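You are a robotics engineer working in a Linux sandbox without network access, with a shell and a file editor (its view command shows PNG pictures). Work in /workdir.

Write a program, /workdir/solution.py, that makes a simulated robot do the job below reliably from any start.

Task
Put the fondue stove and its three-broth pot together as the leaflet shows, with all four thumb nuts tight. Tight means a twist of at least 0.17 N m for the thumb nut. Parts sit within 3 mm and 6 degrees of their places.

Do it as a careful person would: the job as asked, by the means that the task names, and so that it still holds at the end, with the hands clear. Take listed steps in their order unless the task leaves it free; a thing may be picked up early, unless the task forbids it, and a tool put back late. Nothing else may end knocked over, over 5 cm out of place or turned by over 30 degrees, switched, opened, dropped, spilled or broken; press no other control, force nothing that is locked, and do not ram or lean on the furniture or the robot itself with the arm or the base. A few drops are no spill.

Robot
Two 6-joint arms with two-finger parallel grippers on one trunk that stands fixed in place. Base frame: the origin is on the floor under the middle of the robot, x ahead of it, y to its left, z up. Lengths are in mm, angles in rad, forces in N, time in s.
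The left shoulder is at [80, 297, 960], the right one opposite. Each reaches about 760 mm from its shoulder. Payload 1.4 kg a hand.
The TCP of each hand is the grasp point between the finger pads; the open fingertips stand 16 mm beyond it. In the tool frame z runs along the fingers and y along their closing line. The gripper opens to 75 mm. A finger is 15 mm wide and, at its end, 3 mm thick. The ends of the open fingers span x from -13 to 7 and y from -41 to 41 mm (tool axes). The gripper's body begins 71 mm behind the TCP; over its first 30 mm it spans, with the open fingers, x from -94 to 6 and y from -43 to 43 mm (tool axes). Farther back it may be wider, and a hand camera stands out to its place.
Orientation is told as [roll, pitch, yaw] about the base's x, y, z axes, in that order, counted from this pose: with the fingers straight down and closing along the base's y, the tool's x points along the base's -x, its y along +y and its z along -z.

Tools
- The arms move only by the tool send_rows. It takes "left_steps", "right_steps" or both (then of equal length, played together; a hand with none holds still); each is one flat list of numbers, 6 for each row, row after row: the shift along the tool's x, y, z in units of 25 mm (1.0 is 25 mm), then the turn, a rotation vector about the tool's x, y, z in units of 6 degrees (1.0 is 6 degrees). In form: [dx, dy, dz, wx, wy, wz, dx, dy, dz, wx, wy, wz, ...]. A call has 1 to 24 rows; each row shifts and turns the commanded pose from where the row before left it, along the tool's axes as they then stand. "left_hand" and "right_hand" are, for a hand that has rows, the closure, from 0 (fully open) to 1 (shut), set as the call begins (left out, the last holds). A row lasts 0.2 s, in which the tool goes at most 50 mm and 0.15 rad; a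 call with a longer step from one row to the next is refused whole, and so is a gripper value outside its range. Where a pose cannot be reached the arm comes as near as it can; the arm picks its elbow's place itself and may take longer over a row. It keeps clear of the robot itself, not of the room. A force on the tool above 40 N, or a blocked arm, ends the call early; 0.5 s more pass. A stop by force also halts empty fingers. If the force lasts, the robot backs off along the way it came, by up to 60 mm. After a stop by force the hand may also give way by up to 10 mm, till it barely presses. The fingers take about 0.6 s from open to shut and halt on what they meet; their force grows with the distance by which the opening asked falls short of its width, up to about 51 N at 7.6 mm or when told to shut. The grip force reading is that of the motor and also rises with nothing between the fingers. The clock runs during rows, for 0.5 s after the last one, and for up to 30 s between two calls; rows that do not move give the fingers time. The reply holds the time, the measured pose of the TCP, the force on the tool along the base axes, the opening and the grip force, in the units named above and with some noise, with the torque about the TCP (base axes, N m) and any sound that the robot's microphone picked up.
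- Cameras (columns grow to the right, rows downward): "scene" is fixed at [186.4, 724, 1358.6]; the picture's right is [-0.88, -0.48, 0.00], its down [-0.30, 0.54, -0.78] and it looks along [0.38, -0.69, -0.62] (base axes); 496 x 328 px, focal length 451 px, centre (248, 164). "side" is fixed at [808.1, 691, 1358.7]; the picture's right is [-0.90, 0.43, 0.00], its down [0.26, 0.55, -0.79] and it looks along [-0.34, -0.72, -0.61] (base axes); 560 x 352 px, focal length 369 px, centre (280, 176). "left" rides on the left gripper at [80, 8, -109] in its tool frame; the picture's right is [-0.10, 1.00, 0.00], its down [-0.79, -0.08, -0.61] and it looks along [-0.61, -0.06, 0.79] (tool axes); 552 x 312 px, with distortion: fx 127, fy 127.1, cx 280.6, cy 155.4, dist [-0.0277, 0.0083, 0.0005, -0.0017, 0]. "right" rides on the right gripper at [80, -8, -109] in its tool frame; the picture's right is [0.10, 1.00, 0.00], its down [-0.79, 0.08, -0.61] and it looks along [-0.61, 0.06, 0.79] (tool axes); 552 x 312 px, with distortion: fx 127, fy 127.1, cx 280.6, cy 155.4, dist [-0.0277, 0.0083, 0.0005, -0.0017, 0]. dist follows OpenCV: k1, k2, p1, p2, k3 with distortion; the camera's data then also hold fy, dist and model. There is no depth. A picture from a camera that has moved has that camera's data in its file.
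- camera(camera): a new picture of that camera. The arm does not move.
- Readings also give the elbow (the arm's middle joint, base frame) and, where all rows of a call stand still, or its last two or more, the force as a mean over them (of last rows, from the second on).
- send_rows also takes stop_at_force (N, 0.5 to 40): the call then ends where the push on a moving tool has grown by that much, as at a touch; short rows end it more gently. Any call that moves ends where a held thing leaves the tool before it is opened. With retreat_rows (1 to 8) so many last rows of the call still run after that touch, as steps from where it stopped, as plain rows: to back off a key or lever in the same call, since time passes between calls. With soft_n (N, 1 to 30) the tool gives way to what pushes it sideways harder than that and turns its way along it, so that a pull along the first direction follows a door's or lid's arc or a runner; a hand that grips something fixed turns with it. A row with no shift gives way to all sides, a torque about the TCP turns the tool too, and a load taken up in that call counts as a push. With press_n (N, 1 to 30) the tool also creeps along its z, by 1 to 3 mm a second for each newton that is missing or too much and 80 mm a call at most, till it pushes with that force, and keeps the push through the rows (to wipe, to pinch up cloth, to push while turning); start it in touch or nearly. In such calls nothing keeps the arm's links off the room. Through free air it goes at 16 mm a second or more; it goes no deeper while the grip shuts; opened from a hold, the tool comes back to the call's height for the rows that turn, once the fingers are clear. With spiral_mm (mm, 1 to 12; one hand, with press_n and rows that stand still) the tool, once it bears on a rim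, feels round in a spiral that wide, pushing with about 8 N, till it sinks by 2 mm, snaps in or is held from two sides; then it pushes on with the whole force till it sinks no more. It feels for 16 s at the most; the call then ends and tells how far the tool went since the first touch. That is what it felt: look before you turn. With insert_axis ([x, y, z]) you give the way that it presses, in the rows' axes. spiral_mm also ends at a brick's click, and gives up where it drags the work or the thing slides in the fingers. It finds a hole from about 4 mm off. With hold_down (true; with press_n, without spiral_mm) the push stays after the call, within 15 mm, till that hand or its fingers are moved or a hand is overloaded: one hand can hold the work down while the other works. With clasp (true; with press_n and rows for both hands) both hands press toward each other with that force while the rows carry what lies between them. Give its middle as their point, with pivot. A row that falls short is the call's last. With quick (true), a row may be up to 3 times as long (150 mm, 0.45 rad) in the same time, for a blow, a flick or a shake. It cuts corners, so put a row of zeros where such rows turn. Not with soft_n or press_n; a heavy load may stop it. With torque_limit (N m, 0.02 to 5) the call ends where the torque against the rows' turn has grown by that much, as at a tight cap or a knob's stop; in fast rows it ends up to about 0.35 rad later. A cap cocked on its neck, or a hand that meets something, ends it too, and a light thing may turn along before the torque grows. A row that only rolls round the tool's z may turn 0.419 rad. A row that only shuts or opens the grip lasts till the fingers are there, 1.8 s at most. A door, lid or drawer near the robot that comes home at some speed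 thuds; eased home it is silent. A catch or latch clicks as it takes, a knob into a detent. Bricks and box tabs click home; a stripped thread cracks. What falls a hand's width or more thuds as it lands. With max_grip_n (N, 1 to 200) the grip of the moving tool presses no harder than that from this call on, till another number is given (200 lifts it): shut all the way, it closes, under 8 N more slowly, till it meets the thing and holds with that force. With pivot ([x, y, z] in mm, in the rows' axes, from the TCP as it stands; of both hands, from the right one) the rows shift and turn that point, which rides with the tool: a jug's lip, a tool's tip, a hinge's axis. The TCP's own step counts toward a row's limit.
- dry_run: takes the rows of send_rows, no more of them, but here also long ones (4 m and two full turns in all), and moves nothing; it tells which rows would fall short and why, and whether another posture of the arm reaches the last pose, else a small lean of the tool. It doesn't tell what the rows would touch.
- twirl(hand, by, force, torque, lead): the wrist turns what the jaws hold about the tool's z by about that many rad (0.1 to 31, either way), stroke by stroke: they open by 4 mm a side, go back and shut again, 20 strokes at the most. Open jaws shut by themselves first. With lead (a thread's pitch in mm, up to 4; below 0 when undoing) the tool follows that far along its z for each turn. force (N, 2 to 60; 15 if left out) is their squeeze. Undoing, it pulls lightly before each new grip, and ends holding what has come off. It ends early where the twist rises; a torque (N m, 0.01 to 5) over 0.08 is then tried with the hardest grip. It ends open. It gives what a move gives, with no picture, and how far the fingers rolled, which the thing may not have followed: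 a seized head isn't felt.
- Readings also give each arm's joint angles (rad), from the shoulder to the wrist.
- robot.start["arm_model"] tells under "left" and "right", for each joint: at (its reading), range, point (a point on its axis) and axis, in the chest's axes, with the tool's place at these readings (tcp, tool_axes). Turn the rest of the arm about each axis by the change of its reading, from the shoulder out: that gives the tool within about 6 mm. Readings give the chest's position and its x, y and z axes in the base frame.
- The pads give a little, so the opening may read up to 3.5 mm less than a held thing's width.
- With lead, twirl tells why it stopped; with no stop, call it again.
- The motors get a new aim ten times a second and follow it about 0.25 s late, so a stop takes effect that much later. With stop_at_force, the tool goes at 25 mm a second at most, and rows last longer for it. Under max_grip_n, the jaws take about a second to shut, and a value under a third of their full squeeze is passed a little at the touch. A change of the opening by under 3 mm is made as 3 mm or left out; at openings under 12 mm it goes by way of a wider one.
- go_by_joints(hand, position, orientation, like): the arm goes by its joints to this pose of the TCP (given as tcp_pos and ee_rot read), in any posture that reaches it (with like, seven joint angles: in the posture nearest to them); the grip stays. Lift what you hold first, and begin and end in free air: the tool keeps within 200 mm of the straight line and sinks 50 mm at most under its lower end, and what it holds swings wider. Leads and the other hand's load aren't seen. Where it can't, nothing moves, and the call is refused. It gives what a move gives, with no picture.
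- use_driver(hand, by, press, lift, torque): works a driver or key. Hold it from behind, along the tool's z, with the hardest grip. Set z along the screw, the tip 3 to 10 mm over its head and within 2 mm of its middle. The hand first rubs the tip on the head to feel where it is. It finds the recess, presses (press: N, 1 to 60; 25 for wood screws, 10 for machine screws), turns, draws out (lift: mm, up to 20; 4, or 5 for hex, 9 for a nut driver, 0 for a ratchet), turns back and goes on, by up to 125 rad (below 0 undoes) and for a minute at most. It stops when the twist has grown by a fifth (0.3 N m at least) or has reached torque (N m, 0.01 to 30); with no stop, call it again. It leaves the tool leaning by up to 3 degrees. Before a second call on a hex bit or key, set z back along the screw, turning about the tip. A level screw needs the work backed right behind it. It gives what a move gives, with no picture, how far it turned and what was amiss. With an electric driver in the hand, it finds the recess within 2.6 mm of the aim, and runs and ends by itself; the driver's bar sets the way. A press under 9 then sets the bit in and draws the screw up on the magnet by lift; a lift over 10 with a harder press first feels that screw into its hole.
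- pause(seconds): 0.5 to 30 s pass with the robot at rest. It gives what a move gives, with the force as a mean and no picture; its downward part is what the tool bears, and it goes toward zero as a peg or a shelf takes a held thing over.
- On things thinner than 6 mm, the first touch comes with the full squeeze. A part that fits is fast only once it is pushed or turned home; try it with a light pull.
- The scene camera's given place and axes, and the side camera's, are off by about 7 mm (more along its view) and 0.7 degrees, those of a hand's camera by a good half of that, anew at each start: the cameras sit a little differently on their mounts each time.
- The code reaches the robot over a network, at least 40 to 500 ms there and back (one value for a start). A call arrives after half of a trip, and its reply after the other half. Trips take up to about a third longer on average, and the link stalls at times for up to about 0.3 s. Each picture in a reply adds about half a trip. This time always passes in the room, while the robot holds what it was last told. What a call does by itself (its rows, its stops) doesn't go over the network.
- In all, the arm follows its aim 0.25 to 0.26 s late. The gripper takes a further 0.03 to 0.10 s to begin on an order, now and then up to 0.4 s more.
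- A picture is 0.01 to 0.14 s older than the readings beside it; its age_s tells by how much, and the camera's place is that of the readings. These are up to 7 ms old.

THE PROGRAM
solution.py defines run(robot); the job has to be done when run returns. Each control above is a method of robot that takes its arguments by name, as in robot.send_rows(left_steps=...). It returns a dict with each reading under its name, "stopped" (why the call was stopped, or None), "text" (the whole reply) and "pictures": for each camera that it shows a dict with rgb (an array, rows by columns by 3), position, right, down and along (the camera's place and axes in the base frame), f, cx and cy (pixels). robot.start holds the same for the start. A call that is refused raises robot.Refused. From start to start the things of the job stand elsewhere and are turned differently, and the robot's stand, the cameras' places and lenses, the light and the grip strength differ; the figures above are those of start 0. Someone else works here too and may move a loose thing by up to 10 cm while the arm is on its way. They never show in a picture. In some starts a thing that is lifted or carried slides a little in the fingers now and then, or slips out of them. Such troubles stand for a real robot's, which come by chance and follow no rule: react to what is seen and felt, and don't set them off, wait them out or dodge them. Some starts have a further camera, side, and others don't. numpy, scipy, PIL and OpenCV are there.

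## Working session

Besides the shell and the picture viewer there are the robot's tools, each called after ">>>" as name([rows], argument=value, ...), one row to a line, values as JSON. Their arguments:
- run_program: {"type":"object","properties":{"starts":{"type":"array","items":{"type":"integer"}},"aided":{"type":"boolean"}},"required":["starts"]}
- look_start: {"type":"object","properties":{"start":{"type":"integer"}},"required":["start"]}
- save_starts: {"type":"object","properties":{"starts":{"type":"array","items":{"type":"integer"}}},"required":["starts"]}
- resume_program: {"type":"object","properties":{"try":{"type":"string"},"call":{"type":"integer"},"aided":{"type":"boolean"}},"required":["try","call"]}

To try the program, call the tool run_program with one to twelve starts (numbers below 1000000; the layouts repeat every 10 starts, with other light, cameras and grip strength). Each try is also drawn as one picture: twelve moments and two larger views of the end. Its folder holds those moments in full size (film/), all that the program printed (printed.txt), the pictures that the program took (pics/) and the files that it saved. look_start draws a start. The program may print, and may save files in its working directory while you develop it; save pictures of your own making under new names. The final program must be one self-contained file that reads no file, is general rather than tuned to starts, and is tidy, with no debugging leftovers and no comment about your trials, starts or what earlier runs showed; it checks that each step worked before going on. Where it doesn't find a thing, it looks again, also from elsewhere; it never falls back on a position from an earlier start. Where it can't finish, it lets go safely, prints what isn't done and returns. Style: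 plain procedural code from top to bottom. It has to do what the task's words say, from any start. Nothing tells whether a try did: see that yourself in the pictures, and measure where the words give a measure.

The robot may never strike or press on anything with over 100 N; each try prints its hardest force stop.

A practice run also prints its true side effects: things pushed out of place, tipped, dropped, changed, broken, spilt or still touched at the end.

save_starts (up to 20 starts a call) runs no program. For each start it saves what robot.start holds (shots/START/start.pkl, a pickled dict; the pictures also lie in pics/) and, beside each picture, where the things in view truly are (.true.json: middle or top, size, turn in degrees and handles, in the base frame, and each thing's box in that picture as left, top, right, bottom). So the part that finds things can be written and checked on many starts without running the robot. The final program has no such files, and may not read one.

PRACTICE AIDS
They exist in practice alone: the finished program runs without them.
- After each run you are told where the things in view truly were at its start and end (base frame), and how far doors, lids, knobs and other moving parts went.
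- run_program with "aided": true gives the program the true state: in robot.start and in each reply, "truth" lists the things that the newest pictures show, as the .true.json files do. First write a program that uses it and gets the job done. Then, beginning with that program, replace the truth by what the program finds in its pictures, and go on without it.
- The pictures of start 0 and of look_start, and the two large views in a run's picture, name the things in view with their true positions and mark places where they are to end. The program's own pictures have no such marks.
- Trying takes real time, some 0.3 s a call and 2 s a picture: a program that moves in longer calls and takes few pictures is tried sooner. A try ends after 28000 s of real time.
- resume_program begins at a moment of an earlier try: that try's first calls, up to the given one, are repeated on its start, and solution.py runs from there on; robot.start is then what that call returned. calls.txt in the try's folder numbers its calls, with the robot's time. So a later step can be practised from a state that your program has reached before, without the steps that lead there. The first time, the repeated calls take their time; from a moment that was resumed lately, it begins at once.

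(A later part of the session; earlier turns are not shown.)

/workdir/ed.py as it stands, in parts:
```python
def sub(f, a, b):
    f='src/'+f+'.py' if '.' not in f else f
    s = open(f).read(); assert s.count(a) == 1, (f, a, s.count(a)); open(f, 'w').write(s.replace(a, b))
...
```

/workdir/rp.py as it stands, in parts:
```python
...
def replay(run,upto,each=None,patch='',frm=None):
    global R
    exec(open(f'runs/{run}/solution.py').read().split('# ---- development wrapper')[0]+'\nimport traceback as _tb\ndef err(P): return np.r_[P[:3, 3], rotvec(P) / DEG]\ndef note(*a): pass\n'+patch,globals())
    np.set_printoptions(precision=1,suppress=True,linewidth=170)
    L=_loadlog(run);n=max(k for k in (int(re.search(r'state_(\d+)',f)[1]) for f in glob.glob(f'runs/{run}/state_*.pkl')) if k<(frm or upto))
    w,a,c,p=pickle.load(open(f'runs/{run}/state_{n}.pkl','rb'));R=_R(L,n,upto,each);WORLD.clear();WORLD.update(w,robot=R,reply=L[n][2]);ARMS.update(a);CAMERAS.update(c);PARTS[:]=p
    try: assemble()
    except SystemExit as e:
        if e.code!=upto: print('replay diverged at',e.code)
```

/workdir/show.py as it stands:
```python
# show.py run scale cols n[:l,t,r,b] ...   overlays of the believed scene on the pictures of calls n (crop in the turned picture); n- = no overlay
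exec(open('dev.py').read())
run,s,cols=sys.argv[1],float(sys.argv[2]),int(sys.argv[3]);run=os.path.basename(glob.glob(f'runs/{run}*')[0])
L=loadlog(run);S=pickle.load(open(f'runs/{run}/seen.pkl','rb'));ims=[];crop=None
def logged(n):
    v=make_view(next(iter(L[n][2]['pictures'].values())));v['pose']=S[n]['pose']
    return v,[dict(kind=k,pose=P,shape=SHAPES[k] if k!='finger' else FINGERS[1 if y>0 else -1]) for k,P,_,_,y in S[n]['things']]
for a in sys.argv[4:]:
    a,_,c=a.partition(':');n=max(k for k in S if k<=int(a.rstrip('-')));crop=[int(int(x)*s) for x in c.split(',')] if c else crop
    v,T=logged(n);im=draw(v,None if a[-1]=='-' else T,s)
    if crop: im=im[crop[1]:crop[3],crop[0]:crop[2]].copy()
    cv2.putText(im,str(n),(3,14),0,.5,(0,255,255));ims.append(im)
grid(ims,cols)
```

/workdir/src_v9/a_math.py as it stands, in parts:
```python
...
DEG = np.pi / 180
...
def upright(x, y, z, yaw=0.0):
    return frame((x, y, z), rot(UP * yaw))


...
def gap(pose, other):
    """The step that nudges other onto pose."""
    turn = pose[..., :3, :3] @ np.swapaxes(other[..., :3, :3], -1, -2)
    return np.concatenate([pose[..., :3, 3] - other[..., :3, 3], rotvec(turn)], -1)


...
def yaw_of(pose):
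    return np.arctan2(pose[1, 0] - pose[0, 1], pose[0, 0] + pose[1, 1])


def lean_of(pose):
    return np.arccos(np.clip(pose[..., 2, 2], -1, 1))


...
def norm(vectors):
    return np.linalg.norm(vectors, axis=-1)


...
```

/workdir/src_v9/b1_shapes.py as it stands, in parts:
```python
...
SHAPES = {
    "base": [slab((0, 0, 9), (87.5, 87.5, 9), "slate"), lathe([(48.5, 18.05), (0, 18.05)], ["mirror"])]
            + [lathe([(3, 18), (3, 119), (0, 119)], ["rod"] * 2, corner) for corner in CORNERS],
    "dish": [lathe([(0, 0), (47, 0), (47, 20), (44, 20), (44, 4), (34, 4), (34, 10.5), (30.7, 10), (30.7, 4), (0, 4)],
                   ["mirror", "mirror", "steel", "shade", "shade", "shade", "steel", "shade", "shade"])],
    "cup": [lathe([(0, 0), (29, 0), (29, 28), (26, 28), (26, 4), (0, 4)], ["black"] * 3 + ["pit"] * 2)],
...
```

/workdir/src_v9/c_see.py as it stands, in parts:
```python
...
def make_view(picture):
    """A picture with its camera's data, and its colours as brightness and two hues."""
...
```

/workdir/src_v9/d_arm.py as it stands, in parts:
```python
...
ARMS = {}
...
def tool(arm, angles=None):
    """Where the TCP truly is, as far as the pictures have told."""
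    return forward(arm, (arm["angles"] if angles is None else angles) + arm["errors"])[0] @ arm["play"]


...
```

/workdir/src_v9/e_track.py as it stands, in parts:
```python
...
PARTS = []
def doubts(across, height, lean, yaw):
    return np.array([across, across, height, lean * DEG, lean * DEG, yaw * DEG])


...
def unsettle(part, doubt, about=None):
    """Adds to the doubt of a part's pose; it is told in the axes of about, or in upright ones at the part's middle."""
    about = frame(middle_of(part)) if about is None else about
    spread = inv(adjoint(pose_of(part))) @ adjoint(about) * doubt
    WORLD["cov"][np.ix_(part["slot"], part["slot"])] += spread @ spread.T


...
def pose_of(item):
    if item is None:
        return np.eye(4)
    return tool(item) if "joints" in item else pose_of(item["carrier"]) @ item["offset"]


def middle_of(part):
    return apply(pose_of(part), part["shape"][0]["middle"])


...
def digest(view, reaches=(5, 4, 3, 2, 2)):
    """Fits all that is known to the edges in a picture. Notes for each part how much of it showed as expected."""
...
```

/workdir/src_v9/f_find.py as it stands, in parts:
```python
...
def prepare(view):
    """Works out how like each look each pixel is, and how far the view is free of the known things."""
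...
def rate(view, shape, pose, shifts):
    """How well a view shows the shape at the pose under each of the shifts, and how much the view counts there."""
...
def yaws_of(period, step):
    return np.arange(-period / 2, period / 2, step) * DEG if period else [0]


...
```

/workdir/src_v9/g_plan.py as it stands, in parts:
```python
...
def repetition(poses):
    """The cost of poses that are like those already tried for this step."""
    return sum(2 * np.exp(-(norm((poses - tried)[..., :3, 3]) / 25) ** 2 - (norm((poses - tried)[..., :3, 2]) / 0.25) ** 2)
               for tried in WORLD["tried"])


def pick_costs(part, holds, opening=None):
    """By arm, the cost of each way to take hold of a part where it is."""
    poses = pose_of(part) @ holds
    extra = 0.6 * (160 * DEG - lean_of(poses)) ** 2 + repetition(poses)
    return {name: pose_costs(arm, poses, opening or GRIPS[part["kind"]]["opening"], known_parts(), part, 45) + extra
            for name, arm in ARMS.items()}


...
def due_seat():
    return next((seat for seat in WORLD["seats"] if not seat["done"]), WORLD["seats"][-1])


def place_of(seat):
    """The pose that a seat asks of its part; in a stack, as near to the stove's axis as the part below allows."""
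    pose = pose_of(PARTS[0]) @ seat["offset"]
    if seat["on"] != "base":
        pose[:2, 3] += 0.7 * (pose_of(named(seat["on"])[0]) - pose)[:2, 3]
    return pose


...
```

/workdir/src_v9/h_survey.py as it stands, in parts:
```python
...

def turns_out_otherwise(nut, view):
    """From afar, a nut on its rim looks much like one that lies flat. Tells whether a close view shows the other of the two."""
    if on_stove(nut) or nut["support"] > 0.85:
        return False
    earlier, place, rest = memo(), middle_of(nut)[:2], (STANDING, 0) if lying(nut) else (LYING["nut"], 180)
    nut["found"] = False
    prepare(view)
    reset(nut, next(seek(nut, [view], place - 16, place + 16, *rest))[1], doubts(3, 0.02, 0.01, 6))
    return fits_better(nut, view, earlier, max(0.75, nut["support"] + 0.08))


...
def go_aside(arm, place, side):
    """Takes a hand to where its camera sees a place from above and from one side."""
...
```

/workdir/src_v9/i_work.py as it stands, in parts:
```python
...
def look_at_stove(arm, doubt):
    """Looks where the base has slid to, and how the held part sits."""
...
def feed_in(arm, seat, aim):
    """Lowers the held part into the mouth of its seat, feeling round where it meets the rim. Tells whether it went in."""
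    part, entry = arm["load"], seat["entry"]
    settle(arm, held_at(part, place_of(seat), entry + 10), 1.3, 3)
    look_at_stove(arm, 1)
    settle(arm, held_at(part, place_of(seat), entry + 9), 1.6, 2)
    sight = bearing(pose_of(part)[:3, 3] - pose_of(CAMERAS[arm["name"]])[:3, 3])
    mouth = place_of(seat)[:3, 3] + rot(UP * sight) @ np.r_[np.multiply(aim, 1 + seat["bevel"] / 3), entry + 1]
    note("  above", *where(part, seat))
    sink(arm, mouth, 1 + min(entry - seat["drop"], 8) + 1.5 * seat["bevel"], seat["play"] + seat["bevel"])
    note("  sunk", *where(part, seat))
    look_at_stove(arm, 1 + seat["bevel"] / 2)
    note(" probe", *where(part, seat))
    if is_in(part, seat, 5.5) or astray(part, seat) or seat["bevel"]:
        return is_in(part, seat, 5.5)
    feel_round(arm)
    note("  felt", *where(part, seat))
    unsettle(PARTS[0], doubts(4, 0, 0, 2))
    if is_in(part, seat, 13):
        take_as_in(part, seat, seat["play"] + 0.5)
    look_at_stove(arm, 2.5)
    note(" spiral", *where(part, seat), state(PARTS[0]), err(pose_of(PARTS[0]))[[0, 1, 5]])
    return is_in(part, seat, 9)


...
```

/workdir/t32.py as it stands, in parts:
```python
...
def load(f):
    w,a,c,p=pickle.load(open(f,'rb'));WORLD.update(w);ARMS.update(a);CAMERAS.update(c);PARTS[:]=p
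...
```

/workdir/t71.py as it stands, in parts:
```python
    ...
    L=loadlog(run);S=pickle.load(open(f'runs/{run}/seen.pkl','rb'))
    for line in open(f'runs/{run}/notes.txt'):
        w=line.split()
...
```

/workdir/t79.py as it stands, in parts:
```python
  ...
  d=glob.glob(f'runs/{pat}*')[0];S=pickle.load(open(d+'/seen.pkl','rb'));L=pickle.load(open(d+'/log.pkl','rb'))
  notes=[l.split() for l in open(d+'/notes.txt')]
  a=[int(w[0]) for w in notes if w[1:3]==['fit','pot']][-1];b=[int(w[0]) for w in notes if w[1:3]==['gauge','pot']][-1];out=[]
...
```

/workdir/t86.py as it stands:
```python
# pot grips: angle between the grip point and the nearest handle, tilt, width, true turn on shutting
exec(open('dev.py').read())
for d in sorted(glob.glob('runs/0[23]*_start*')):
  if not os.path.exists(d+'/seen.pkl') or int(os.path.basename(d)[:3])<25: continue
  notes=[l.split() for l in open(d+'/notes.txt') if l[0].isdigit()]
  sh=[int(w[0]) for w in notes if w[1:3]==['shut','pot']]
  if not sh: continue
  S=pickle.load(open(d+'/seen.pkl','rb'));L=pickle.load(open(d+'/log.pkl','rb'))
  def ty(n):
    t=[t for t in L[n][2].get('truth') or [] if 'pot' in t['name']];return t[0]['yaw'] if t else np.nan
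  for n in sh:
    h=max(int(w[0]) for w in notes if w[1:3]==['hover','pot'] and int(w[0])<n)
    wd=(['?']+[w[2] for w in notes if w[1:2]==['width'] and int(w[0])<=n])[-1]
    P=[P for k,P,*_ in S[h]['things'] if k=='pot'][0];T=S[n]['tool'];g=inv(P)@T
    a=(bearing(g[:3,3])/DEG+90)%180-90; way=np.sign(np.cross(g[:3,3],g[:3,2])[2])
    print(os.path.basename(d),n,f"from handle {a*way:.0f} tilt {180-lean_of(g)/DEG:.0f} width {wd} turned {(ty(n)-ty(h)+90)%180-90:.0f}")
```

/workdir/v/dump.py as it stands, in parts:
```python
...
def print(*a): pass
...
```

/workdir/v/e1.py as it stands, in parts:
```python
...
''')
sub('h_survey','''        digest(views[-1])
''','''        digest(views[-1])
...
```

```bash
cd /workdir; export OMP_NUM_THREADS=1 OPENBLAS_NUM_THREADS=1; sed -i "s/for w in notes if w\[1\]=='width'/for w in notes if w[1:2]==['width']/; s/notes=\[l.split() for l in open(d+'\/notes.txt')\]/notes=[l.split() for l in open(d+'\/notes.txt') if l[0].isdigit()]/; s/<24: continue/<25: continue/" t86.py; python t86.py; cat src/d_arm.py
```

```text
025_start113 1458 from handle -42 tilt 56 width 6.8 turned 4
025_start115 1283 from handle -51 tilt 46 width 4.5 turned -1
025_start116 1109 from handle 49 tilt 45 width 5.5 turned 3
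025_start117 1330 from handle -31 tilt 50 width 5.3 turned -2
025_start117 1349 from handle -55 tilt 45 width 5.1 turned -1
025_start119 1145 from handle -32 tilt 35 width 3.8 turned 0
025_start120 1237 from handle -62 tilt 40 width 4.9 turned -1
025_start121 1394 from handle -53 tilt 45 width 4.8 turned 1
025_start122 1608 from handle -31 tilt 55 width 7.0 turned -4
025_start125 1263 from handle -51 tilt 45 width 5.0 turned 2
025_start127 1319 from handle -31 tilt 50 width 5.4 turned -2
030_start101 1268 from handle -52 tilt 45 width 4.7 turned -2
030_start109 1077 from handle -30 tilt 35 width 4.0 turned 1
030_start109 1096 from handle -43 tilt 30 width 4.6 turned 2
030_start112 1461 from handle -24 tilt 55 width 7.0 turned -14
030_start114 1293 from handle -31 tilt 45 width 4.4 turned -1
030_start118 1273 from handle -31 tilt 50 width 5.3 turned -2
030_start50 1229 from handle -41 tilt 40 width 5.4 turned 0
030_start55 1205 from handle -52 tilt 45 width 4.5 turned -2
030_start71 1364 from handle -53 tilt 45 width 4.9 turned 0
030_start73 1506 from handle -21 tilt 55 width 6.2 turned -12
030_start77 1361 from handle -30 tilt 50 width 5.1 turned -2
030_start95 1154 from handle -51 tilt 45 width 4.8 turned 1

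# ---------------------------------------------------------------- arms

JOINTS = [0, 1, 3, 4, 5, 6]
LEVER = np.array([1, 1, 1, 200, 200, 200.0])
SIDES = {"left": 1, "right": -1}
DEAD_BANDS = np.array([0.05, 0.32, 0.1, 0.65, 0.35, 0.45]) * DEG  # how far friction holds each joint back
SCATTER = np.array([0.08, 0.15, 0.3, 0.25, 0.2, 0.2]) * DEG  # how far off its forecast a joint comes to rest
WORLD = {}
ARMS = {}


def make_arm(start, name):
    model = start["arm_model"][name]
    chest = frame(start["chest position"], squared(start["chest axes"]))
    points = apply(chest, model["point"])[JOINTS]
    axes = unit(np.array(model["axis"])[JOINTS] @ chest[:3, :3].T)
    twists = np.zeros((6, 4, 4))
    for twist, point, axis in zip(twists, points, axes):
        twist[:3, :3], twist[:3, 3] = skew(axis), np.cross(point, axis)
    at = np.array(model["at"])[JOINTS]
    return {"name": name, "points": points, "axes": axes, "joints": twists, "at": at,
            "range": np.array(model["range"])[JOINTS].T, "tool": chest @ frame(model["tcp"], squared(model["tool_axes"])),
            "angles": at.copy(), "opening": 75, "load": None, "errors": np.zeros(6), "play": np.eye(4),
            "adrift": True, "way": np.zeros(6), "sag": np.zeros(6), "sag_variance": np.full(6, (0.3 * DEG) ** 2)}


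def forward(arm, angles):
    """The TCP's pose and the joints' points and axes, for one set of joint angles or many."""
    pose, points, axes = np.eye(4) * np.ones(np.shape(angles)[:-1] + (1, 1)), [], []
    for k, twist in enumerate(arm["joints"]):
        points.append(pose[..., :3, :3] @ arm["points"][k] + pose[..., :3, 3])
        axes.append(pose[..., :3, :3] @ arm["axes"][k])
        turn = (angles[..., k] - arm["at"][k])[..., None, None]
        pose = pose @ (np.eye(4) + np.sin(turn) * twist + (1 - np.cos(turn)) * twist @ twist)
    return pose @ arm["tool"], np.stack(points, -2), np.stack(axes, -2)


def inverse(arm, poses, guess=None, rounds=25):
    """The joint angles for TCP poses, and by how many mm they miss."""
    angles = np.ones(poses.shape[:-2] + (1,)) * (arm["at"] if guess is None else guess)
    if guess is None:
        turn = bearing(poses[..., :3, 3] - 240 * poses[..., :3, 2] - arm["points"][0])
        angles[..., 0] += wrap(turn - bearing(arm["points"][3] - arm["points"][0])) * arm["axes"][0, 2]
    for _ in range(rounds):
        pose, points, axes = forward(arm, angles)
        turn = np.cross(pose[..., :3, :3], poses[..., :3, :3], axis=-2).sum(-1) / 2
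        miss = np.concatenate([poses[..., :3, 3] - pose[..., :3, 3], turn], -1) * LEVER
        if norm(miss).max() < 0.005:
            break
        slopes = np.concatenate([np.cross(axes, pose[..., None, :3, 3] - points), axes], -1) * LEVER
        step = np.linalg.solve(slopes @ np.swapaxes(slopes, -1, -2) + 30 * np.eye(6), slopes @ miss[..., None])[..., 0]
        angles = np.clip(angles + step / np.maximum(1, np.abs(step).max(-1, keepdims=True) / 0.3), *arm["range"])
    return angles, norm(miss)


def tool(arm, angles=None):
    """Where the TCP truly is, as far as the pictures have told."""
    return forward(arm, (arm["angles"] if angles is None else angles) + arm["errors"])[0] @ arm["play"]


def solve(arm, poses, guess=None):
    """The joint readings at which the TCP truly has these poses, and by how many mm they miss."""
    angles, miss = inverse(arm, poses @ inv(arm["play"]), guess)
    return angles - arm["errors"], miss


def take_readings(reply):
    WORLD["reply"] = reply
    for name, arm in ARMS.items():
        axes = Rotation.from_euler("xyz", reply[name + "_ee_rot"]).as_matrix() @ FINGERS_DOWN
        arm["angles"] = inverse(arm, frame(reply[name + "_tcp_pos"], axes), np.array(reply[name + "_joint angles"])[JOINTS])[0]
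        arm["width"] = reply[name + "_gripper_width"]


def commanded(arm):
    """The pose that the robot was last told to hold. After a stop that isn't known, and a move by the joints sets it anew."""
    if arm["adrift"]:
        robot, name = WORLD["robot"], arm["name"]
        pose = forward(arm, arm["angles"] + arm["sag"])[0]
        turn = Rotation.from_matrix(pose[:3, :3] @ FINGERS_DOWN.T).as_euler("xyz")
        try:
            take_readings(robot.go_by_joints(hand=name, position=pose[:3, 3].tolist(), orientation=turn.tolist(),
                                             like=WORLD["reply"][name + "_joint angles"]))
            arm.update(told=pose, way=np.zeros(6), adrift=False)
        except robot.Refused:
            arm["told"] = forward(arm, arm["angles"])[0]
    return arm["told"]


def send(names, **options):
    """Sends rows to the named arms and takes in the reply."""
    reply = WORLD["robot"].send_rows(**options)
    take_readings(reply)
    for name in names:
        ARMS[name]["adrift"] |= bool(reply["stopped"]) or "out of reach" in reply["text"]
    return reply


def rows_along(arm, orders):
    """The rows that command an arm to one set of joint angles after the other."""
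    rows, pose = [], commanded(arm)
    for ahead in forward(arm, orders)[0]:
        step = inv(pose) @ ahead
        row = np.r_[step[:3, 3], rotvec(step)]
        row /= max(1, norm(row[:3]) / 49, norm(row[3:]) / 0.148)
        pose = pose @ frame(row[:3], rot(row[3:]))
        rows += np.r_[row[:3] / 25, row[3:] / (6 * DEG)].tolist()
    arm["told"] = pose
    return rows


def orders_for(arm, track):
    """The joint angles to command for a track: each joint has to run ahead by what its load and its friction cost."""
    orders, steps = [], np.diff(np.vstack([arm["angles"], track]), axis=0)
    commanded(arm)
    for angles, step in zip(track, steps):
        arm["way"] = np.clip(arm["way"] + step / (0.04 * DEG), -1, 1)
        orders.append(angles + arm["sag"] + DEAD_BANDS * arm["way"])
    return np.array(orders)


def learn_sag(arm, travel):
    """Refines, after a move in free air, how far each joint sags under its load."""
    lag = inverse(arm, arm["told"], arm["angles"])[0] - arm["angles"] - arm["sag"]
    moved = np.abs(travel) > 0.15 * DEG
    surprise = lag - np.where(moved, DEAD_BANDS * arm["way"], np.clip(lag, -DEAD_BANDS, DEAD_BANDS))
    arm["sag_variance"] += (0.4 * SCATTER) ** 2 + (0.004 * norm(travel)) ** 2
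    gain = arm["sag_variance"] / (arm["sag_variance"] + SCATTER ** 2)
    arm["sag"] += gain * np.clip(surprise, -2 * DEG, 2 * DEG)
    arm["sag_variance"] *= 1 - gain * moved


def holding(arm):
    return arm["load"] is not None and abs(arm["width"] - arm["held"]) < max(0.6 * arm["held"], 0.5)


def touching(arm):
    """Whether the hand presses down on something with more force than the joints' friction feigns."""
    return WORLD["reply"][arm["name"] + "_ft_force"][2] > 7


def play(orders, opening=None, **options):
    """Commands arms through their lists of joint angles. Tells whether a limit on torque ended the move."""
    count = max(map(len, orders.values())) + 1
    for first in range(0, count, 24):
        for name, angles in orders.items():
            numbers = np.minimum(np.arange(first, min(first + 24, count)), len(angles) - 1)
            options[name + "_steps"] = rows_along(ARMS[name], angles[numbers])
            if opening is not None:
                ARMS[name]["opening"] = opening
                options[name + "_hand"] = 1 - opening / 75
        reply = send(orders, **options)
        for name in orders:
            check(not ARMS[name]["load"] or holding(ARMS[name]), f"a part slipped out of the {name} hand")
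        if reply["stopped"]:
            check("torque" in reply["stopped"], reply["stopped"])
            return True
    return False


def between(poses, pace):
    """Poses along straight lines through the given ones, at most pace mm apart; a turn counts at a lever."""
    steps = []
    for start, end in zip(poses[:-1], poses[1:]):
        step = gap(end, start)
        count = int(max(norm(step[:3]), 280 * norm(step[3:])) / pace) + 1
        steps.append(nudged(start, np.outer(np.arange(1, count + 1) / count, step)))
    return np.concatenate(steps)


def follow(tracks, free=True, **options):
    """Leads hands from where they are along tracks of joint angles; free tells that they touch nothing."""
    before = {name: ARMS[name]["angles"] for name in tracks}
    stopped = play({name: orders_for(ARMS[name], track) for name, track in tracks.items()}, **options)
    for name, angles in before.items():
        if free and not ARMS[name]["adrift"] and not touching(ARMS[name]):
            learn_sag(ARMS[name], ARMS[name]["angles"] - angles)
    return stopped


def glide(goals, pace=30, **options):
    """Moves hands, each through its list of poses."""
    return follow({name: solve(ARMS[name], between([tool(ARMS[name])] + list(poses), pace), ARMS[name]["angles"])[0]
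                   for name, poses in goals.items()}, **options)


def settle(arm, goal, slack, tries=4):
    """Brings the TCP to a pose in small steps, till it is within so many mm of it; it stays above what it touches."""
    for _ in range(tries):
        if touching(arm):
            goal = shifted(goal, UP * (1.5 + max(0, gap(tool(arm), goal)[2])))
        elif norm(gap(goal, tool(arm)) * [1, 1, 0.5, 60, 60, 60]) < slack:
            break
        glide({arm["name"]: [goal]}, pace=8)


def creep(arm, point, shift, upward=False):
    """Shifts a point that rides with the hand by a few mm, and tells how far it should have gone.

    Only the first three joints turn, as they stick least, and the shoulder turns only downward or only upward."""
    order = inverse(arm, commanded(arm), arm["angles"])[0]
    _, points, axes = forward(arm, arm["angles"] + arm["errors"])
    slopes, weights = np.cross(axes[:3], point - points[:3]), np.array([1, 1, 0.1])
    way = np.sign(slopes[1, 2]) * (1 if upward else -1)
    for _ in range(2):
        step = np.linalg.solve(slopes * weights @ slopes.T + 100 * np.eye(3), slopes * weights @ shift)
        slopes[1] *= step[1] * way >= 0
    order[:3] += step
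    order[1] += (way - arm["way"][1]) * DEAD_BANDS[1]
    arm["way"][1] = way
    play({arm["name"]: order[None]})
    return step @ slopes


def feel_round(arm):
    """Lets the robot press the held part lightly on a rim and feel round in a spiral for the way in."""
    rows = {arm["name"] + "_steps": [0.0] * 12}
    send([arm["name"]], **rows, press_n=2, spiral_mm=4, insert_axis=(-tool(arm)[2, :3]).tolist())
    arm["adrift"] = True
    check(holding(arm), f"a part slipped out of the {arm['name']} hand")


def set_jaws(arm, opening):
    arm["opening"] = opening
    send([arm["name"]], **{arm["name"] + "_steps": [0.0] * 6, arm["name"] + "_hand": 1 - opening / 75})


def connect(robot):
    WORLD.clear()
    WORLD["robot"] = robot
    for name in SIDES:
        ARMS[name] = make_arm(robot.start, name)
    take_readings(robot.start)
```

```bash
cd /workdir; export OMP_NUM_THREADS=1 OPENBLAS_NUM_THREADS=1; cat > t87.py <<'E'
# scan of the pot's turn by its handles in the gauge views
exec(open('dev.py').read())
turns=np.arange(-24,25,2)
for pat in sys.argv[1:]:
 for d in sorted(glob.glob(f'runs/{pat}*')):
  if not os.path.exists(d+'/seen.pkl'): continue
  notes=[l.split() for l in open(d+'/notes.txt') if l[0].isdigit()]
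  ns=[int(w[0]) for w in notes if w[1:3]==['gauge','pot']]
  if not ns: continue
  S=pickle.load(open(d+'/seen.pkl','rb'));L=pickle.load(open(d+'/log.pkl','rb'))
  F={c:sorted(glob.glob(f'{d}/pics/*_{c}.png'),key=lambda f:int(os.path.basename(f).split('_')[0])) for c in('left','right','scene','side')}
  for name,k,r in L:
    for c,p in r.get('pictures',{}).items(): p['file']=F[c].pop(0)
  out=[];tot=0
  for n in ns[:4]:
    p=next(iter(L[n][2]['pictures'].values()));p['rgb']=cv2.imread(p['file'])[...,::-1]
    v=make_view(p);v['pose']=S[n]['pose'];v['fingers']=[]
    PARTS[:]=[dict(kind=k,shape=SHAPES[k] if k!='pot' else SHAPES[k][:1],found=True,carrier=None,offset=P) for k,P,*_ in S[n]['things'] if k!='finger']
    P=[q['offset'] for q in PARTS if q['kind']=='pot'][0]
    prepare(v)
    sc=np.array([rate(v,SHAPES['pot'][1:],P@upright(0,0,0,t*DEG),np.zeros((1,3)))[0][0] for t in turns]);tot=tot+sc
    t=[t for t in L[n][2].get('truth') or [] if 'pot' in t['name']]
    e=(t[0]['yaw']-yaw_of(P)/DEG+90)%180-90 if t else np.nan
    out.append(f"{turns[sc.argmax()]:3d} {sc.max():.2f}/{sc[12]:.2f}")
  print(os.path.basename(d),f"true {e:.0f} |",' | '.join(out),'|| sum',turns[tot.argmax()],f"{tot.max()/4:.2f}/{tot[12]/4:.2f}")
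E
python t87.py 030 025 024
```

```text
030_start101 true -1 |   0 0.43/0.43 |   0 0.82/0.82 |   0 0.81/0.81 |   0 0.37/0.37 || sum 0 0.61/0.61
030_start109 true 0 |   0 0.36/0.36 |   0 0.76/0.76 |  -2 0.60/0.60 |   0 0.30/0.30 || sum 0 0.50/0.50
030_start112 true -8 |  -6 0.36/0.16 |  -4 0.74/0.47 |  -6 0.79/0.40 |  -8 0.33/0.14 || sum -6 0.55/0.29
030_start114 true -1 |   2 0.47/0.44 |   2 0.73/0.68 |   2 0.66/0.62 |   2 0.36/0.35 || sum 2 0.56/0.52
030_start118 true 0 |   0 0.36/0.36 |   0 0.68/0.68 |   0 0.67/0.67 |   0 0.33/0.33 || sum 0 0.51/0.51
030_start50 true 0 |   0 0.35/0.35 |  -2 0.73/0.72 |   0 0.70/0.70 |   0 0.33/0.33 || sum 0 0.53/0.53
030_start55 true -0 |   0 0.46/0.46 |   0 0.66/0.66 |  -2 0.61/0.45 |   2 0.41/0.40 || sum 2 0.51/0.49
030_start71 true -1 |   0 0.39/0.39 |   0 0.74/0.74 |  -2 0.70/0.68 |   0 0.33/0.33 || sum 0 0.53/0.53
030_start73 true -1 |   0 0.37/0.37 |  -2 0.72/0.71 |   0 0.80/0.80 |   0 0.51/0.51 || sum 0 0.60/0.60
030_start77 true 0 |   0 0.38/0.38 |   0 0.54/0.54 |  -2 0.74/0.70 |   2 0.35/0.35 || sum 0 0.49/0.49
030_start95 true 1 |   0 0.49/0.49 |  -2 0.73/0.70 |  -2 0.49/0.40 |   0 0.41/0.41 || sum -2 0.50/0.50
025_start113 true -1 |   0 0.37/0.37 |  -2 0.85/0.80 |  -2 0.64/0.53 |   0 0.40/0.40 || sum -2 0.54/0.53
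025_start115 true 1 |   0 0.45/0.45 |   0 0.72/0.72 |   0 0.60/0.60 |   2 0.43/0.41 || sum 0 0.55/0.55
025_start116 true 0 |   2 0.36/0.36 |  -2 0.72/0.72 |  -2 0.62/0.58 |   0 0.36/0.36 || sum 0 0.50/0.50
025_start117 true 1 |   0 0.37/0.37 |  -2 0.78/0.73 |   0 0.75/0.75 |   2 0.39/0.36 || sum 0 0.56/0.56
025_start119 true 1 |   0 0.32/0.32 |   0 0.66/0.66 |   0 0.67/0.67 |   0 0.31/0.31 || sum 0 0.49/0.49
025_start120 true 0 |   0 0.34/0.34 |   0 0.58/0.58 |   0 0.74/0.74 |   0 0.37/0.37 || sum 0 0.51/0.51
025_start121 true -1 |   0 0.41/0.41 |   0 0.82/0.82 |   0 0.77/0.77 |   0 0.32/0.32 || sum 0 0.58/0.58
025_start122 true -1 |   0 0.40/0.40 |  -2 0.75/0.73 |   0 0.69/0.69 |   0 0.40/0.40 || sum 0 0.55/0.55
025_start125 true 0 |   0 0.52/0.52 |   0 0.71/0.71 |  -2 0.67/0.55 |   0 0.43/0.43 || sum -2 0.56/0.55
025_start127 true -0 |   0 0.38/0.38 |   0 0.74/0.74 |   0 0.63/0.63 |   0 0.34/0.34 || sum 0 0.52/0.52Traceback (most recent call last):
  File "/workdir/t87.py", line 13, in <module>
    for c,p in r.get('pictures',{}).items(): p['file']=F[c].pop(0)
                                                       ~~~~~~~~^^^
IndexError: pop from empty list
```

```bash
cd /workdir; ls runs/030_start71 | grep -v state_ ; head -c 1500 runs/030_start71/calls.txt; ls runs/030_start71/pics | head -8; df -h /workdir | tail -1; du -sh runs; grep -n "blocked" -B12 -A12 runs/030_start71/notes.txt | cut -c1-200
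```

```text
calls.txt
film
film.png
fn_157.pkl
fn_194.pkl
fn_410.pkl
fn_491.pkl
log.pkl
notes.txt
pics
printed.txt
seen.pkl
solution.py
1 1.4 s go_by_joints
2 2.1 s go_by_joints
3 4.7 s send_rows
4 4.8 s camera
5 10.8 s camera
6 16.0 s send_rows
7 16.0 s camera
8 16.5 s camera
9 19.2 s send_rows
10 19.2 s camera
11 19.6 s camera
12 22.1 s send_rows
13 22.1 s camera
14 22.6 s camera
15 25.4 s send_rows
16 25.4 s camera
17 25.8 s camera
18 58.4 s send_rows
19 62.0 s send_rows
20 62.1 s camera
21 63.5 s send_rows
22 63.7 s camera
23 65.4 s send_rows
24 66.6 s send_rows
25 71.2 s send_rows
26 71.2 s camera
27 72.8 s send_rows
28 72.9 s camera
29 74.7 s send_rows
30 75.8 s send_rows
31 79.0 s send_rows
32 80.0 s send_rows
33 80.9 s send_rows
34 82.5 s send_rows
35 82.6 s camera
36 84.5 s send_rows
37 85.5 s send_rows
38 87.3 s send_rows
39 88.9 s send_rows
40 89.0 s camera
41 91.0 s send_rows
42 96.0 s send_rows
43 101.4 s send_rows
44 101.5 s camera
45 103.7 s send_rows
46 104.7 s send_rows
47 104.8 s camera
48 106.6 s send_rows
49 107.5 s send_rows
50 107.6 s camera
51 109.6 s send_rows
52 109.6 s camera
53 116.2 s send_rows
54 117.4 s send_rows
55 117.5 s camera
56 119.7 s send_rows
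57 119.8 s camera
58 121.7 s send_rows
59 122.6 s send_rows
60 123.7 s send_rows
61 124.6 s send_rows
62 125.6 s send_rows
63 126.6 s send_rows
64 127.5 s send_rows
65 128.5 s send_rows
66 129.5 s send_rows
67 130.4 s send_rows
68 131.4 s send_rows
69 131.5 s camera
70 133.3 s send_rows
71 134.3 s send_rows
72 135.3 s send_rows
73 136.2 s send_rows
74 137.2 s send_rows
75 138.2 s send_rows
76 139.2 s send_rows
77 140.2 s send_rows
7000_left.json
000_left.png
000_right.json
000_right.png
000_scene.json
000_scene.png
000_side.json
000_side.png
/dev/vda        252G  4.4G   77G   6% /
2.7G	runs
111-243  shut leg 0.95/55 [-0. -0.2 -1.4 0. 0.5 0.3]
112-245  lifted leg 0.95/53 [0. -0.2 -1.4 0.1 0.3 0.2] 19.4 [-0.1, -0.7, -1.6]
113-247  over leg 0.82/49 base 0.73/120 [-0.3 1.3 117.7 -0.3 0.7 1.1]
114-249   regain base 0.74 0.65
115-249   above leg 0.86/48 [-1.9 0.3 8.4 0.2 0.6 0.2]
116-261   sunk leg 0.86/48 [-0.4 0.6 -8.4 0.5 1.1 0.2]
117-262   regain base 0.77 0.65
118-262  probe leg 0.84/50 [1. -0.4 -7.6 0.4 1. -0.1]
119-264   regain base 0.77 0.64
120-264   lower leg 0.91/51 [0.9 -0.4 -39.9 -0.1 -0.4 -0.] [0.2, 0.1, 1.2]
121-266   regain base 0.68 0.59
122-266   lower leg 0.91/51 [1. -0.8 -83.2 -0.2 -0.1 0.] [0.1, 0.2, 3.6]
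123:267 STOP stopped in row 3 (left hand): the arm was blocked (hand on something outside); the commanded pose is now the measured one
124:267 TROUBLE stopped in row 3 (left hand): the arm was blocked (hand on something outside); the commanded pose is now the measured one 
125-283  parked leg 0.96/96 [7.8 -1.3 0. -0. 0. -0.]
126-283 fit leg [625.9 76.5 758.] left cost 1.2 tilt 55 
127-285  hover leg 0.96/68 [-0.2 -0. -0.]
128-287  hover leg 0.95/61 [0. -0. -0.]
129-288  at [0.7 0.7 0. -0. -0.3 0.1]
130-289  width 19.5 57.0
131-290  shut leg 1.00/43 [-0.9 0.1 0.7 0.2 0.3 -0.2]
132-292  lifted leg 0.99/27 [-1.1 0.1 0.6 0.3 0.3 -0.3] 19.5 [-0.5, -1.0, -2.7]
133-294   regain base 0.78 0.66
134-294  over leg 0.89/48 base 0.66/122 [-0.4 -4.8 120.2 -0.1 -0.2 -0.3]
135-297   regain base 0.81 0.70
136-298   above leg 0.93/50 [-0.4 -0. 8.9 0.1 0.1 -0.1]
```

```bash
cd /workdir; export OMP_NUM_THREADS=1 OPENBLAS_NUM_THREADS=1; cat t64.py | head -20; python t64.py 030_start71 left 262 270; sed -n 100,111p runs/030_start71/notes.txt | cut -c1-180; python show.py 030_start71 1.5 2 264 266; grep -c blocked runs/02[1-9]*/printed.txt runs/030*/printed.txt | grep -v ":0"
```

```text
# t64.py run side a b: readings and summed row shifts (base axes)
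exec(open('dev.py').read())
L=pickle.load(open(glob.glob(f'runs/{sys.argv[1]}*')[0]+'/log.pkl','rb'));side=sys.argv[2]
for n in range(int(sys.argv[3]),int(sys.argv[4])+1):
    name,k,r=L[n]
    if side+'_tcp_pos' not in r: continue
    A=Rotation.from_euler('xyz',r[side+'_ee_rot']).as_matrix()@FINGERS_DOWN;s=np.reshape(k.get(side+'_steps',[0]*6),(-1,6))
    print(n,name[:5],len(s),'cmd',(A@s[:,:3].sum(0)*25).round(1),(A@s[:,3:].sum(0)*6).round(1),'tcp',r[side+'_tcp_pos'],f'tilt {180-np.arccos(A[2,2])/DEG:.1f}','F',r[side+'_ft_force'],r[side+'_gripper_width'])
263 send_ 7 cmd [ -2.1   2.6 -35. ] [-0.7 -1.   1.3] tcp [628.0, 64.2, 888.1] tilt 58.4 F [0.2, 0.1, 1.2] 19.4
265 send_ 8 cmd [ -1.2  -1.6 -42.1] [-0.5 -0.2 -0.5] tcp [627.1, 62.9, 844.6] tilt 58.7 F [0.1, 0.2, 3.6] 19.4
267 send_ 3 cmd [-0.6 -0.5 -8.3] [ 0.3 -0.7 -0.4] tcp [627.4, 62.7, 846.6] tilt 59.5 F [-2.3, 0.1, 8.0] 19.4
268 go_by 1 cmd [0. 0. 0.] [0. 0. 0.] tcp [627.0, 61.1, 847.4] tilt 59.5 F [-2.1, 2.3, 2.5] 19.4
269 send_ 12 cmd [ -1.2   0.4 127.7] [0.1 0.2 0. ] tcp [627.2, 61.1, 971.9] tilt 59.6 F [0.3, 0.6, -1.6] 19.4
270 send_ 21 cmd [-238.4   51.9 -138.1] [-1.8  3.  58.6] tcp [475.3, 196.9, 830.8] tilt 56.3 F [-0.5, 0.7, 1.4] 19.4
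223   centred snuffer False [-0.3 1.1 0.1] [-0.6 0.7 -0.3] [-0.5 -0.2 -0.7] [-0.3 0.1 -0.4]
226  left snuffer 0.95/60 [0.6 -0.4 -0.2 -0.7 -0. -0.1] base 0.74/231 [562.4 7.6 1.9]
228   gauge cover 0.81/27 [-0.9  0.2] tin 0.00/0 [-0.8  0.1] snuffer 0.94/41 [-0.6 -0. ]
230   gauge cover 0.85/26 [-0.5  0.2] tin 0.00/0 [-0.8  0.1] snuffer 0.94/41 [-0.   0.2]
233   gauge cover 0.88/27 [-0.4  0.2] tin 0.00/0 [-0.8  0.1] snuffer 0.99/39 [0.2 0.1]
235   gauge cover 0.90/26 [-0.4  0.2] tin 0.00/0 [-0.8  0.1] snuffer 0.93/40 [0.1 0.2]
235 fit leg [626.5 74.9 758.] left cost 1.2 tilt 55 
238  hover leg 0.95/88 [0.6 -0.3 -0.]
240  hover leg 1.00/84 [-0.8 0. 0.]
241  at [0.3 -0.2 1. -0.1 -0.1 -0.1]
242  width 19.4 56.7
243  shut leg 0.95/55 [-0. -0.2 -1.4 0. 0.5 0.3]
runs/030_start71/printed.txt:1
```

View /workdir/v/m.png

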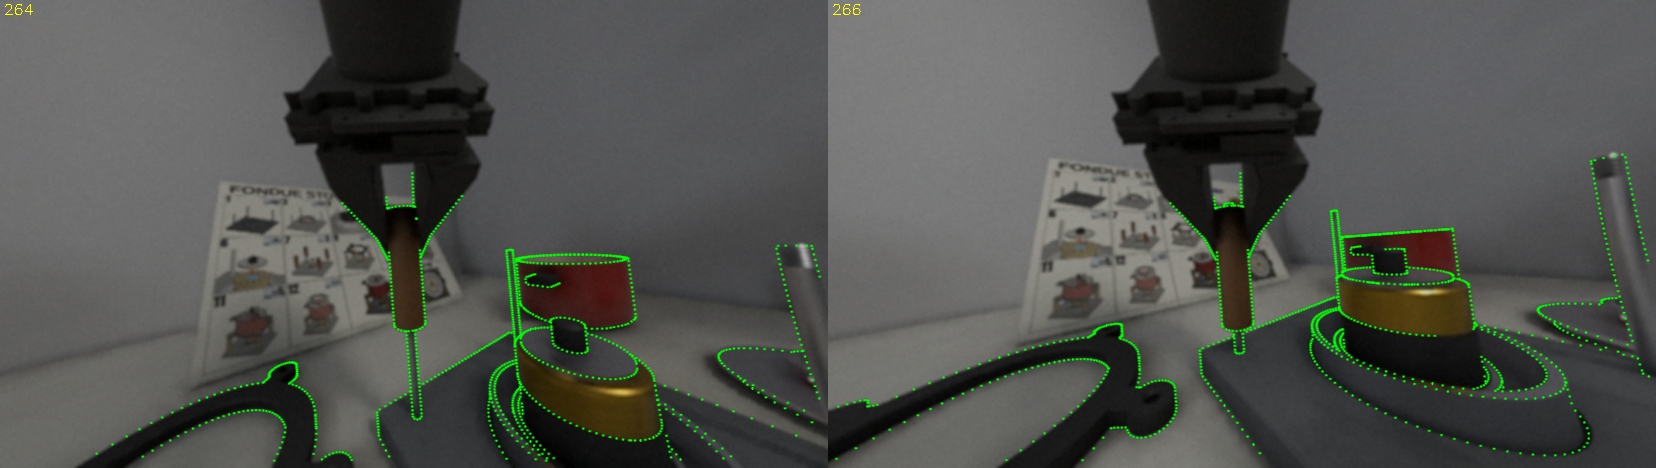

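```bash
cd /workdir; export OMP_NUM_THREADS=1 OPENBLAS_NUM_THREADS=1; cat > v/e.py <<'E'
exec(open('ed.py').read())
sub('g_plan','''    extra = 0.6 * (160 * DEG - lean_of(poses)) ** 2 + repetition(poses)
''','''    extra = 0.6 * (160 * DEG - lean_of(poses)) ** 2 + repetition(poses)
    if part["kind"] == "pot" and not opening:
        extra[np.abs(holds[..., 1, 3]) < 30] = np.inf  # a finger that meets a handle turns the pot
''')
sub('h_survey','''def turns_out_otherwise(nut, view):''','''def follow_handles(pot, view):
    """Tries whether the pot's handles fit a view clearly better if it is turned by more than their edges can be followed."""
    prepare(view)
    turns = [upright(0, 0, 0, yaw) for yaw in yaws_of(60, 2)]
    scores = [rate(view, pot["shape"][1:], pose_of(pot) @ turn, np.zeros((1, 3)))[0][0] for turn in turns]
    note("  handles", 2 * np.argmax(scores) - 30, f"{max(scores):.2f} {scores[len(turns) // 2]:.2f}")
    if max(scores) > 1.4 * scores[len(turns) // 2] + 0.03:
        pot["offset"] = pot["offset"] @ turns[np.argmax(scores)]
        unsettle(pot, doubts(0, 0, 0, 2))
        digest(view, (3, 2, 2))


def turns_out_otherwise(nut, view):''')
sub('i_work','''            look_at_stove(arm, 1)
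            note("  gauge"''','''            view = look_at_stove(arm, 1)
            if parts[0]["kind"] == "pot":
                follow_handles(parts[0], view)
            note("  gauge"''')
E
python v/e.py; cat > t88.py <<'E'
# follow_handles on logged gauge views, with the run's own state
exec(open('rp.py').read())
import re as _re
src=open('src/h_survey.py').read();fh=src[src.index('def follow_handles'):src.index('def turns_out_otherwise')]
patch=fh+'''
def note(*a):
    if a[0].strip()=='handles': print(*a,end=' ')
def gauge(parts):
    for part in parts:
        unsettle(part, doubts(2, 0, 0, 0))
    for arm in sorted(ARMS.values(), key=lambda arm: norm(tool(arm)[:3, 3] - middle_of(parts[0]))):
        for side in (1, -1):
            go_aside(arm, middle_of(parts[0]), side)
            view=look_at_stove(arm, 1)
            if parts[0]['kind']=='pot':
                follow_handles(parts[0],view);print('-> twist %.1f'%(gap(pose_of(parts[0]),place_of(due_seat()))[5]/DEG))
    return max(norm(part["offset"][:2, 3]) for part in parts)
'''
for run in sys.argv[1:]:
    ns=[int(l.split()[0]) for l in open(f'runs/{run}/notes.txt') if l.split()[1:3]==['gauge','pot']]
    print(run);replay(run,ns[3]+1,patch=patch,frm=ns[0])
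E
python t88.py 030_start112 030_start55 030_start73 030_start95 030_start109
```

```text
030_start112
  handles -6 0.36 0.13 -> twist -8.7
  handles 2 0.71 0.68 -> twist -9.0
  handles 0 0.80 0.80 -> twist -9.2
  handles 0 0.34 0.34 -> twist -9.2
Trouble with the pot: the pot is turned too far
030_start55
  handles 2 0.43 0.43 -> twist 0.6
  handles 0 0.64 0.64 -> twist 0.4
  handles -2 0.61 0.42 -> twist 0.4
  handles 0 0.41 0.41 -> twist 0.3
030_start73
  handles 0 0.37 0.37 -> twist -2.4
  handles 0 0.70 0.70 -> twist -2.5
  handles 0 0.83 0.83 -> twist -2.5
  handles 0 0.51 0.51 -> twist -2.6
030_start95
  handles 0 0.49 0.49 -> twist -2.0
  handles -2 0.72 0.68 -> twist -2.0
  handles -2 0.47 0.39 -> twist -2.0
  handles 0 0.41 0.41 -> twist -2.0
030_start109
Trouble with the pot: a part slipped out of the right hand
  handles 0 0.33 0.33 -> twist 0.5
  handles 0 0.77 0.77 -> twist 0.5
  handles 0 0.60 0.60 -> twist 0.5
  handles 0 0.30 0.30 -> twist 0.6
```

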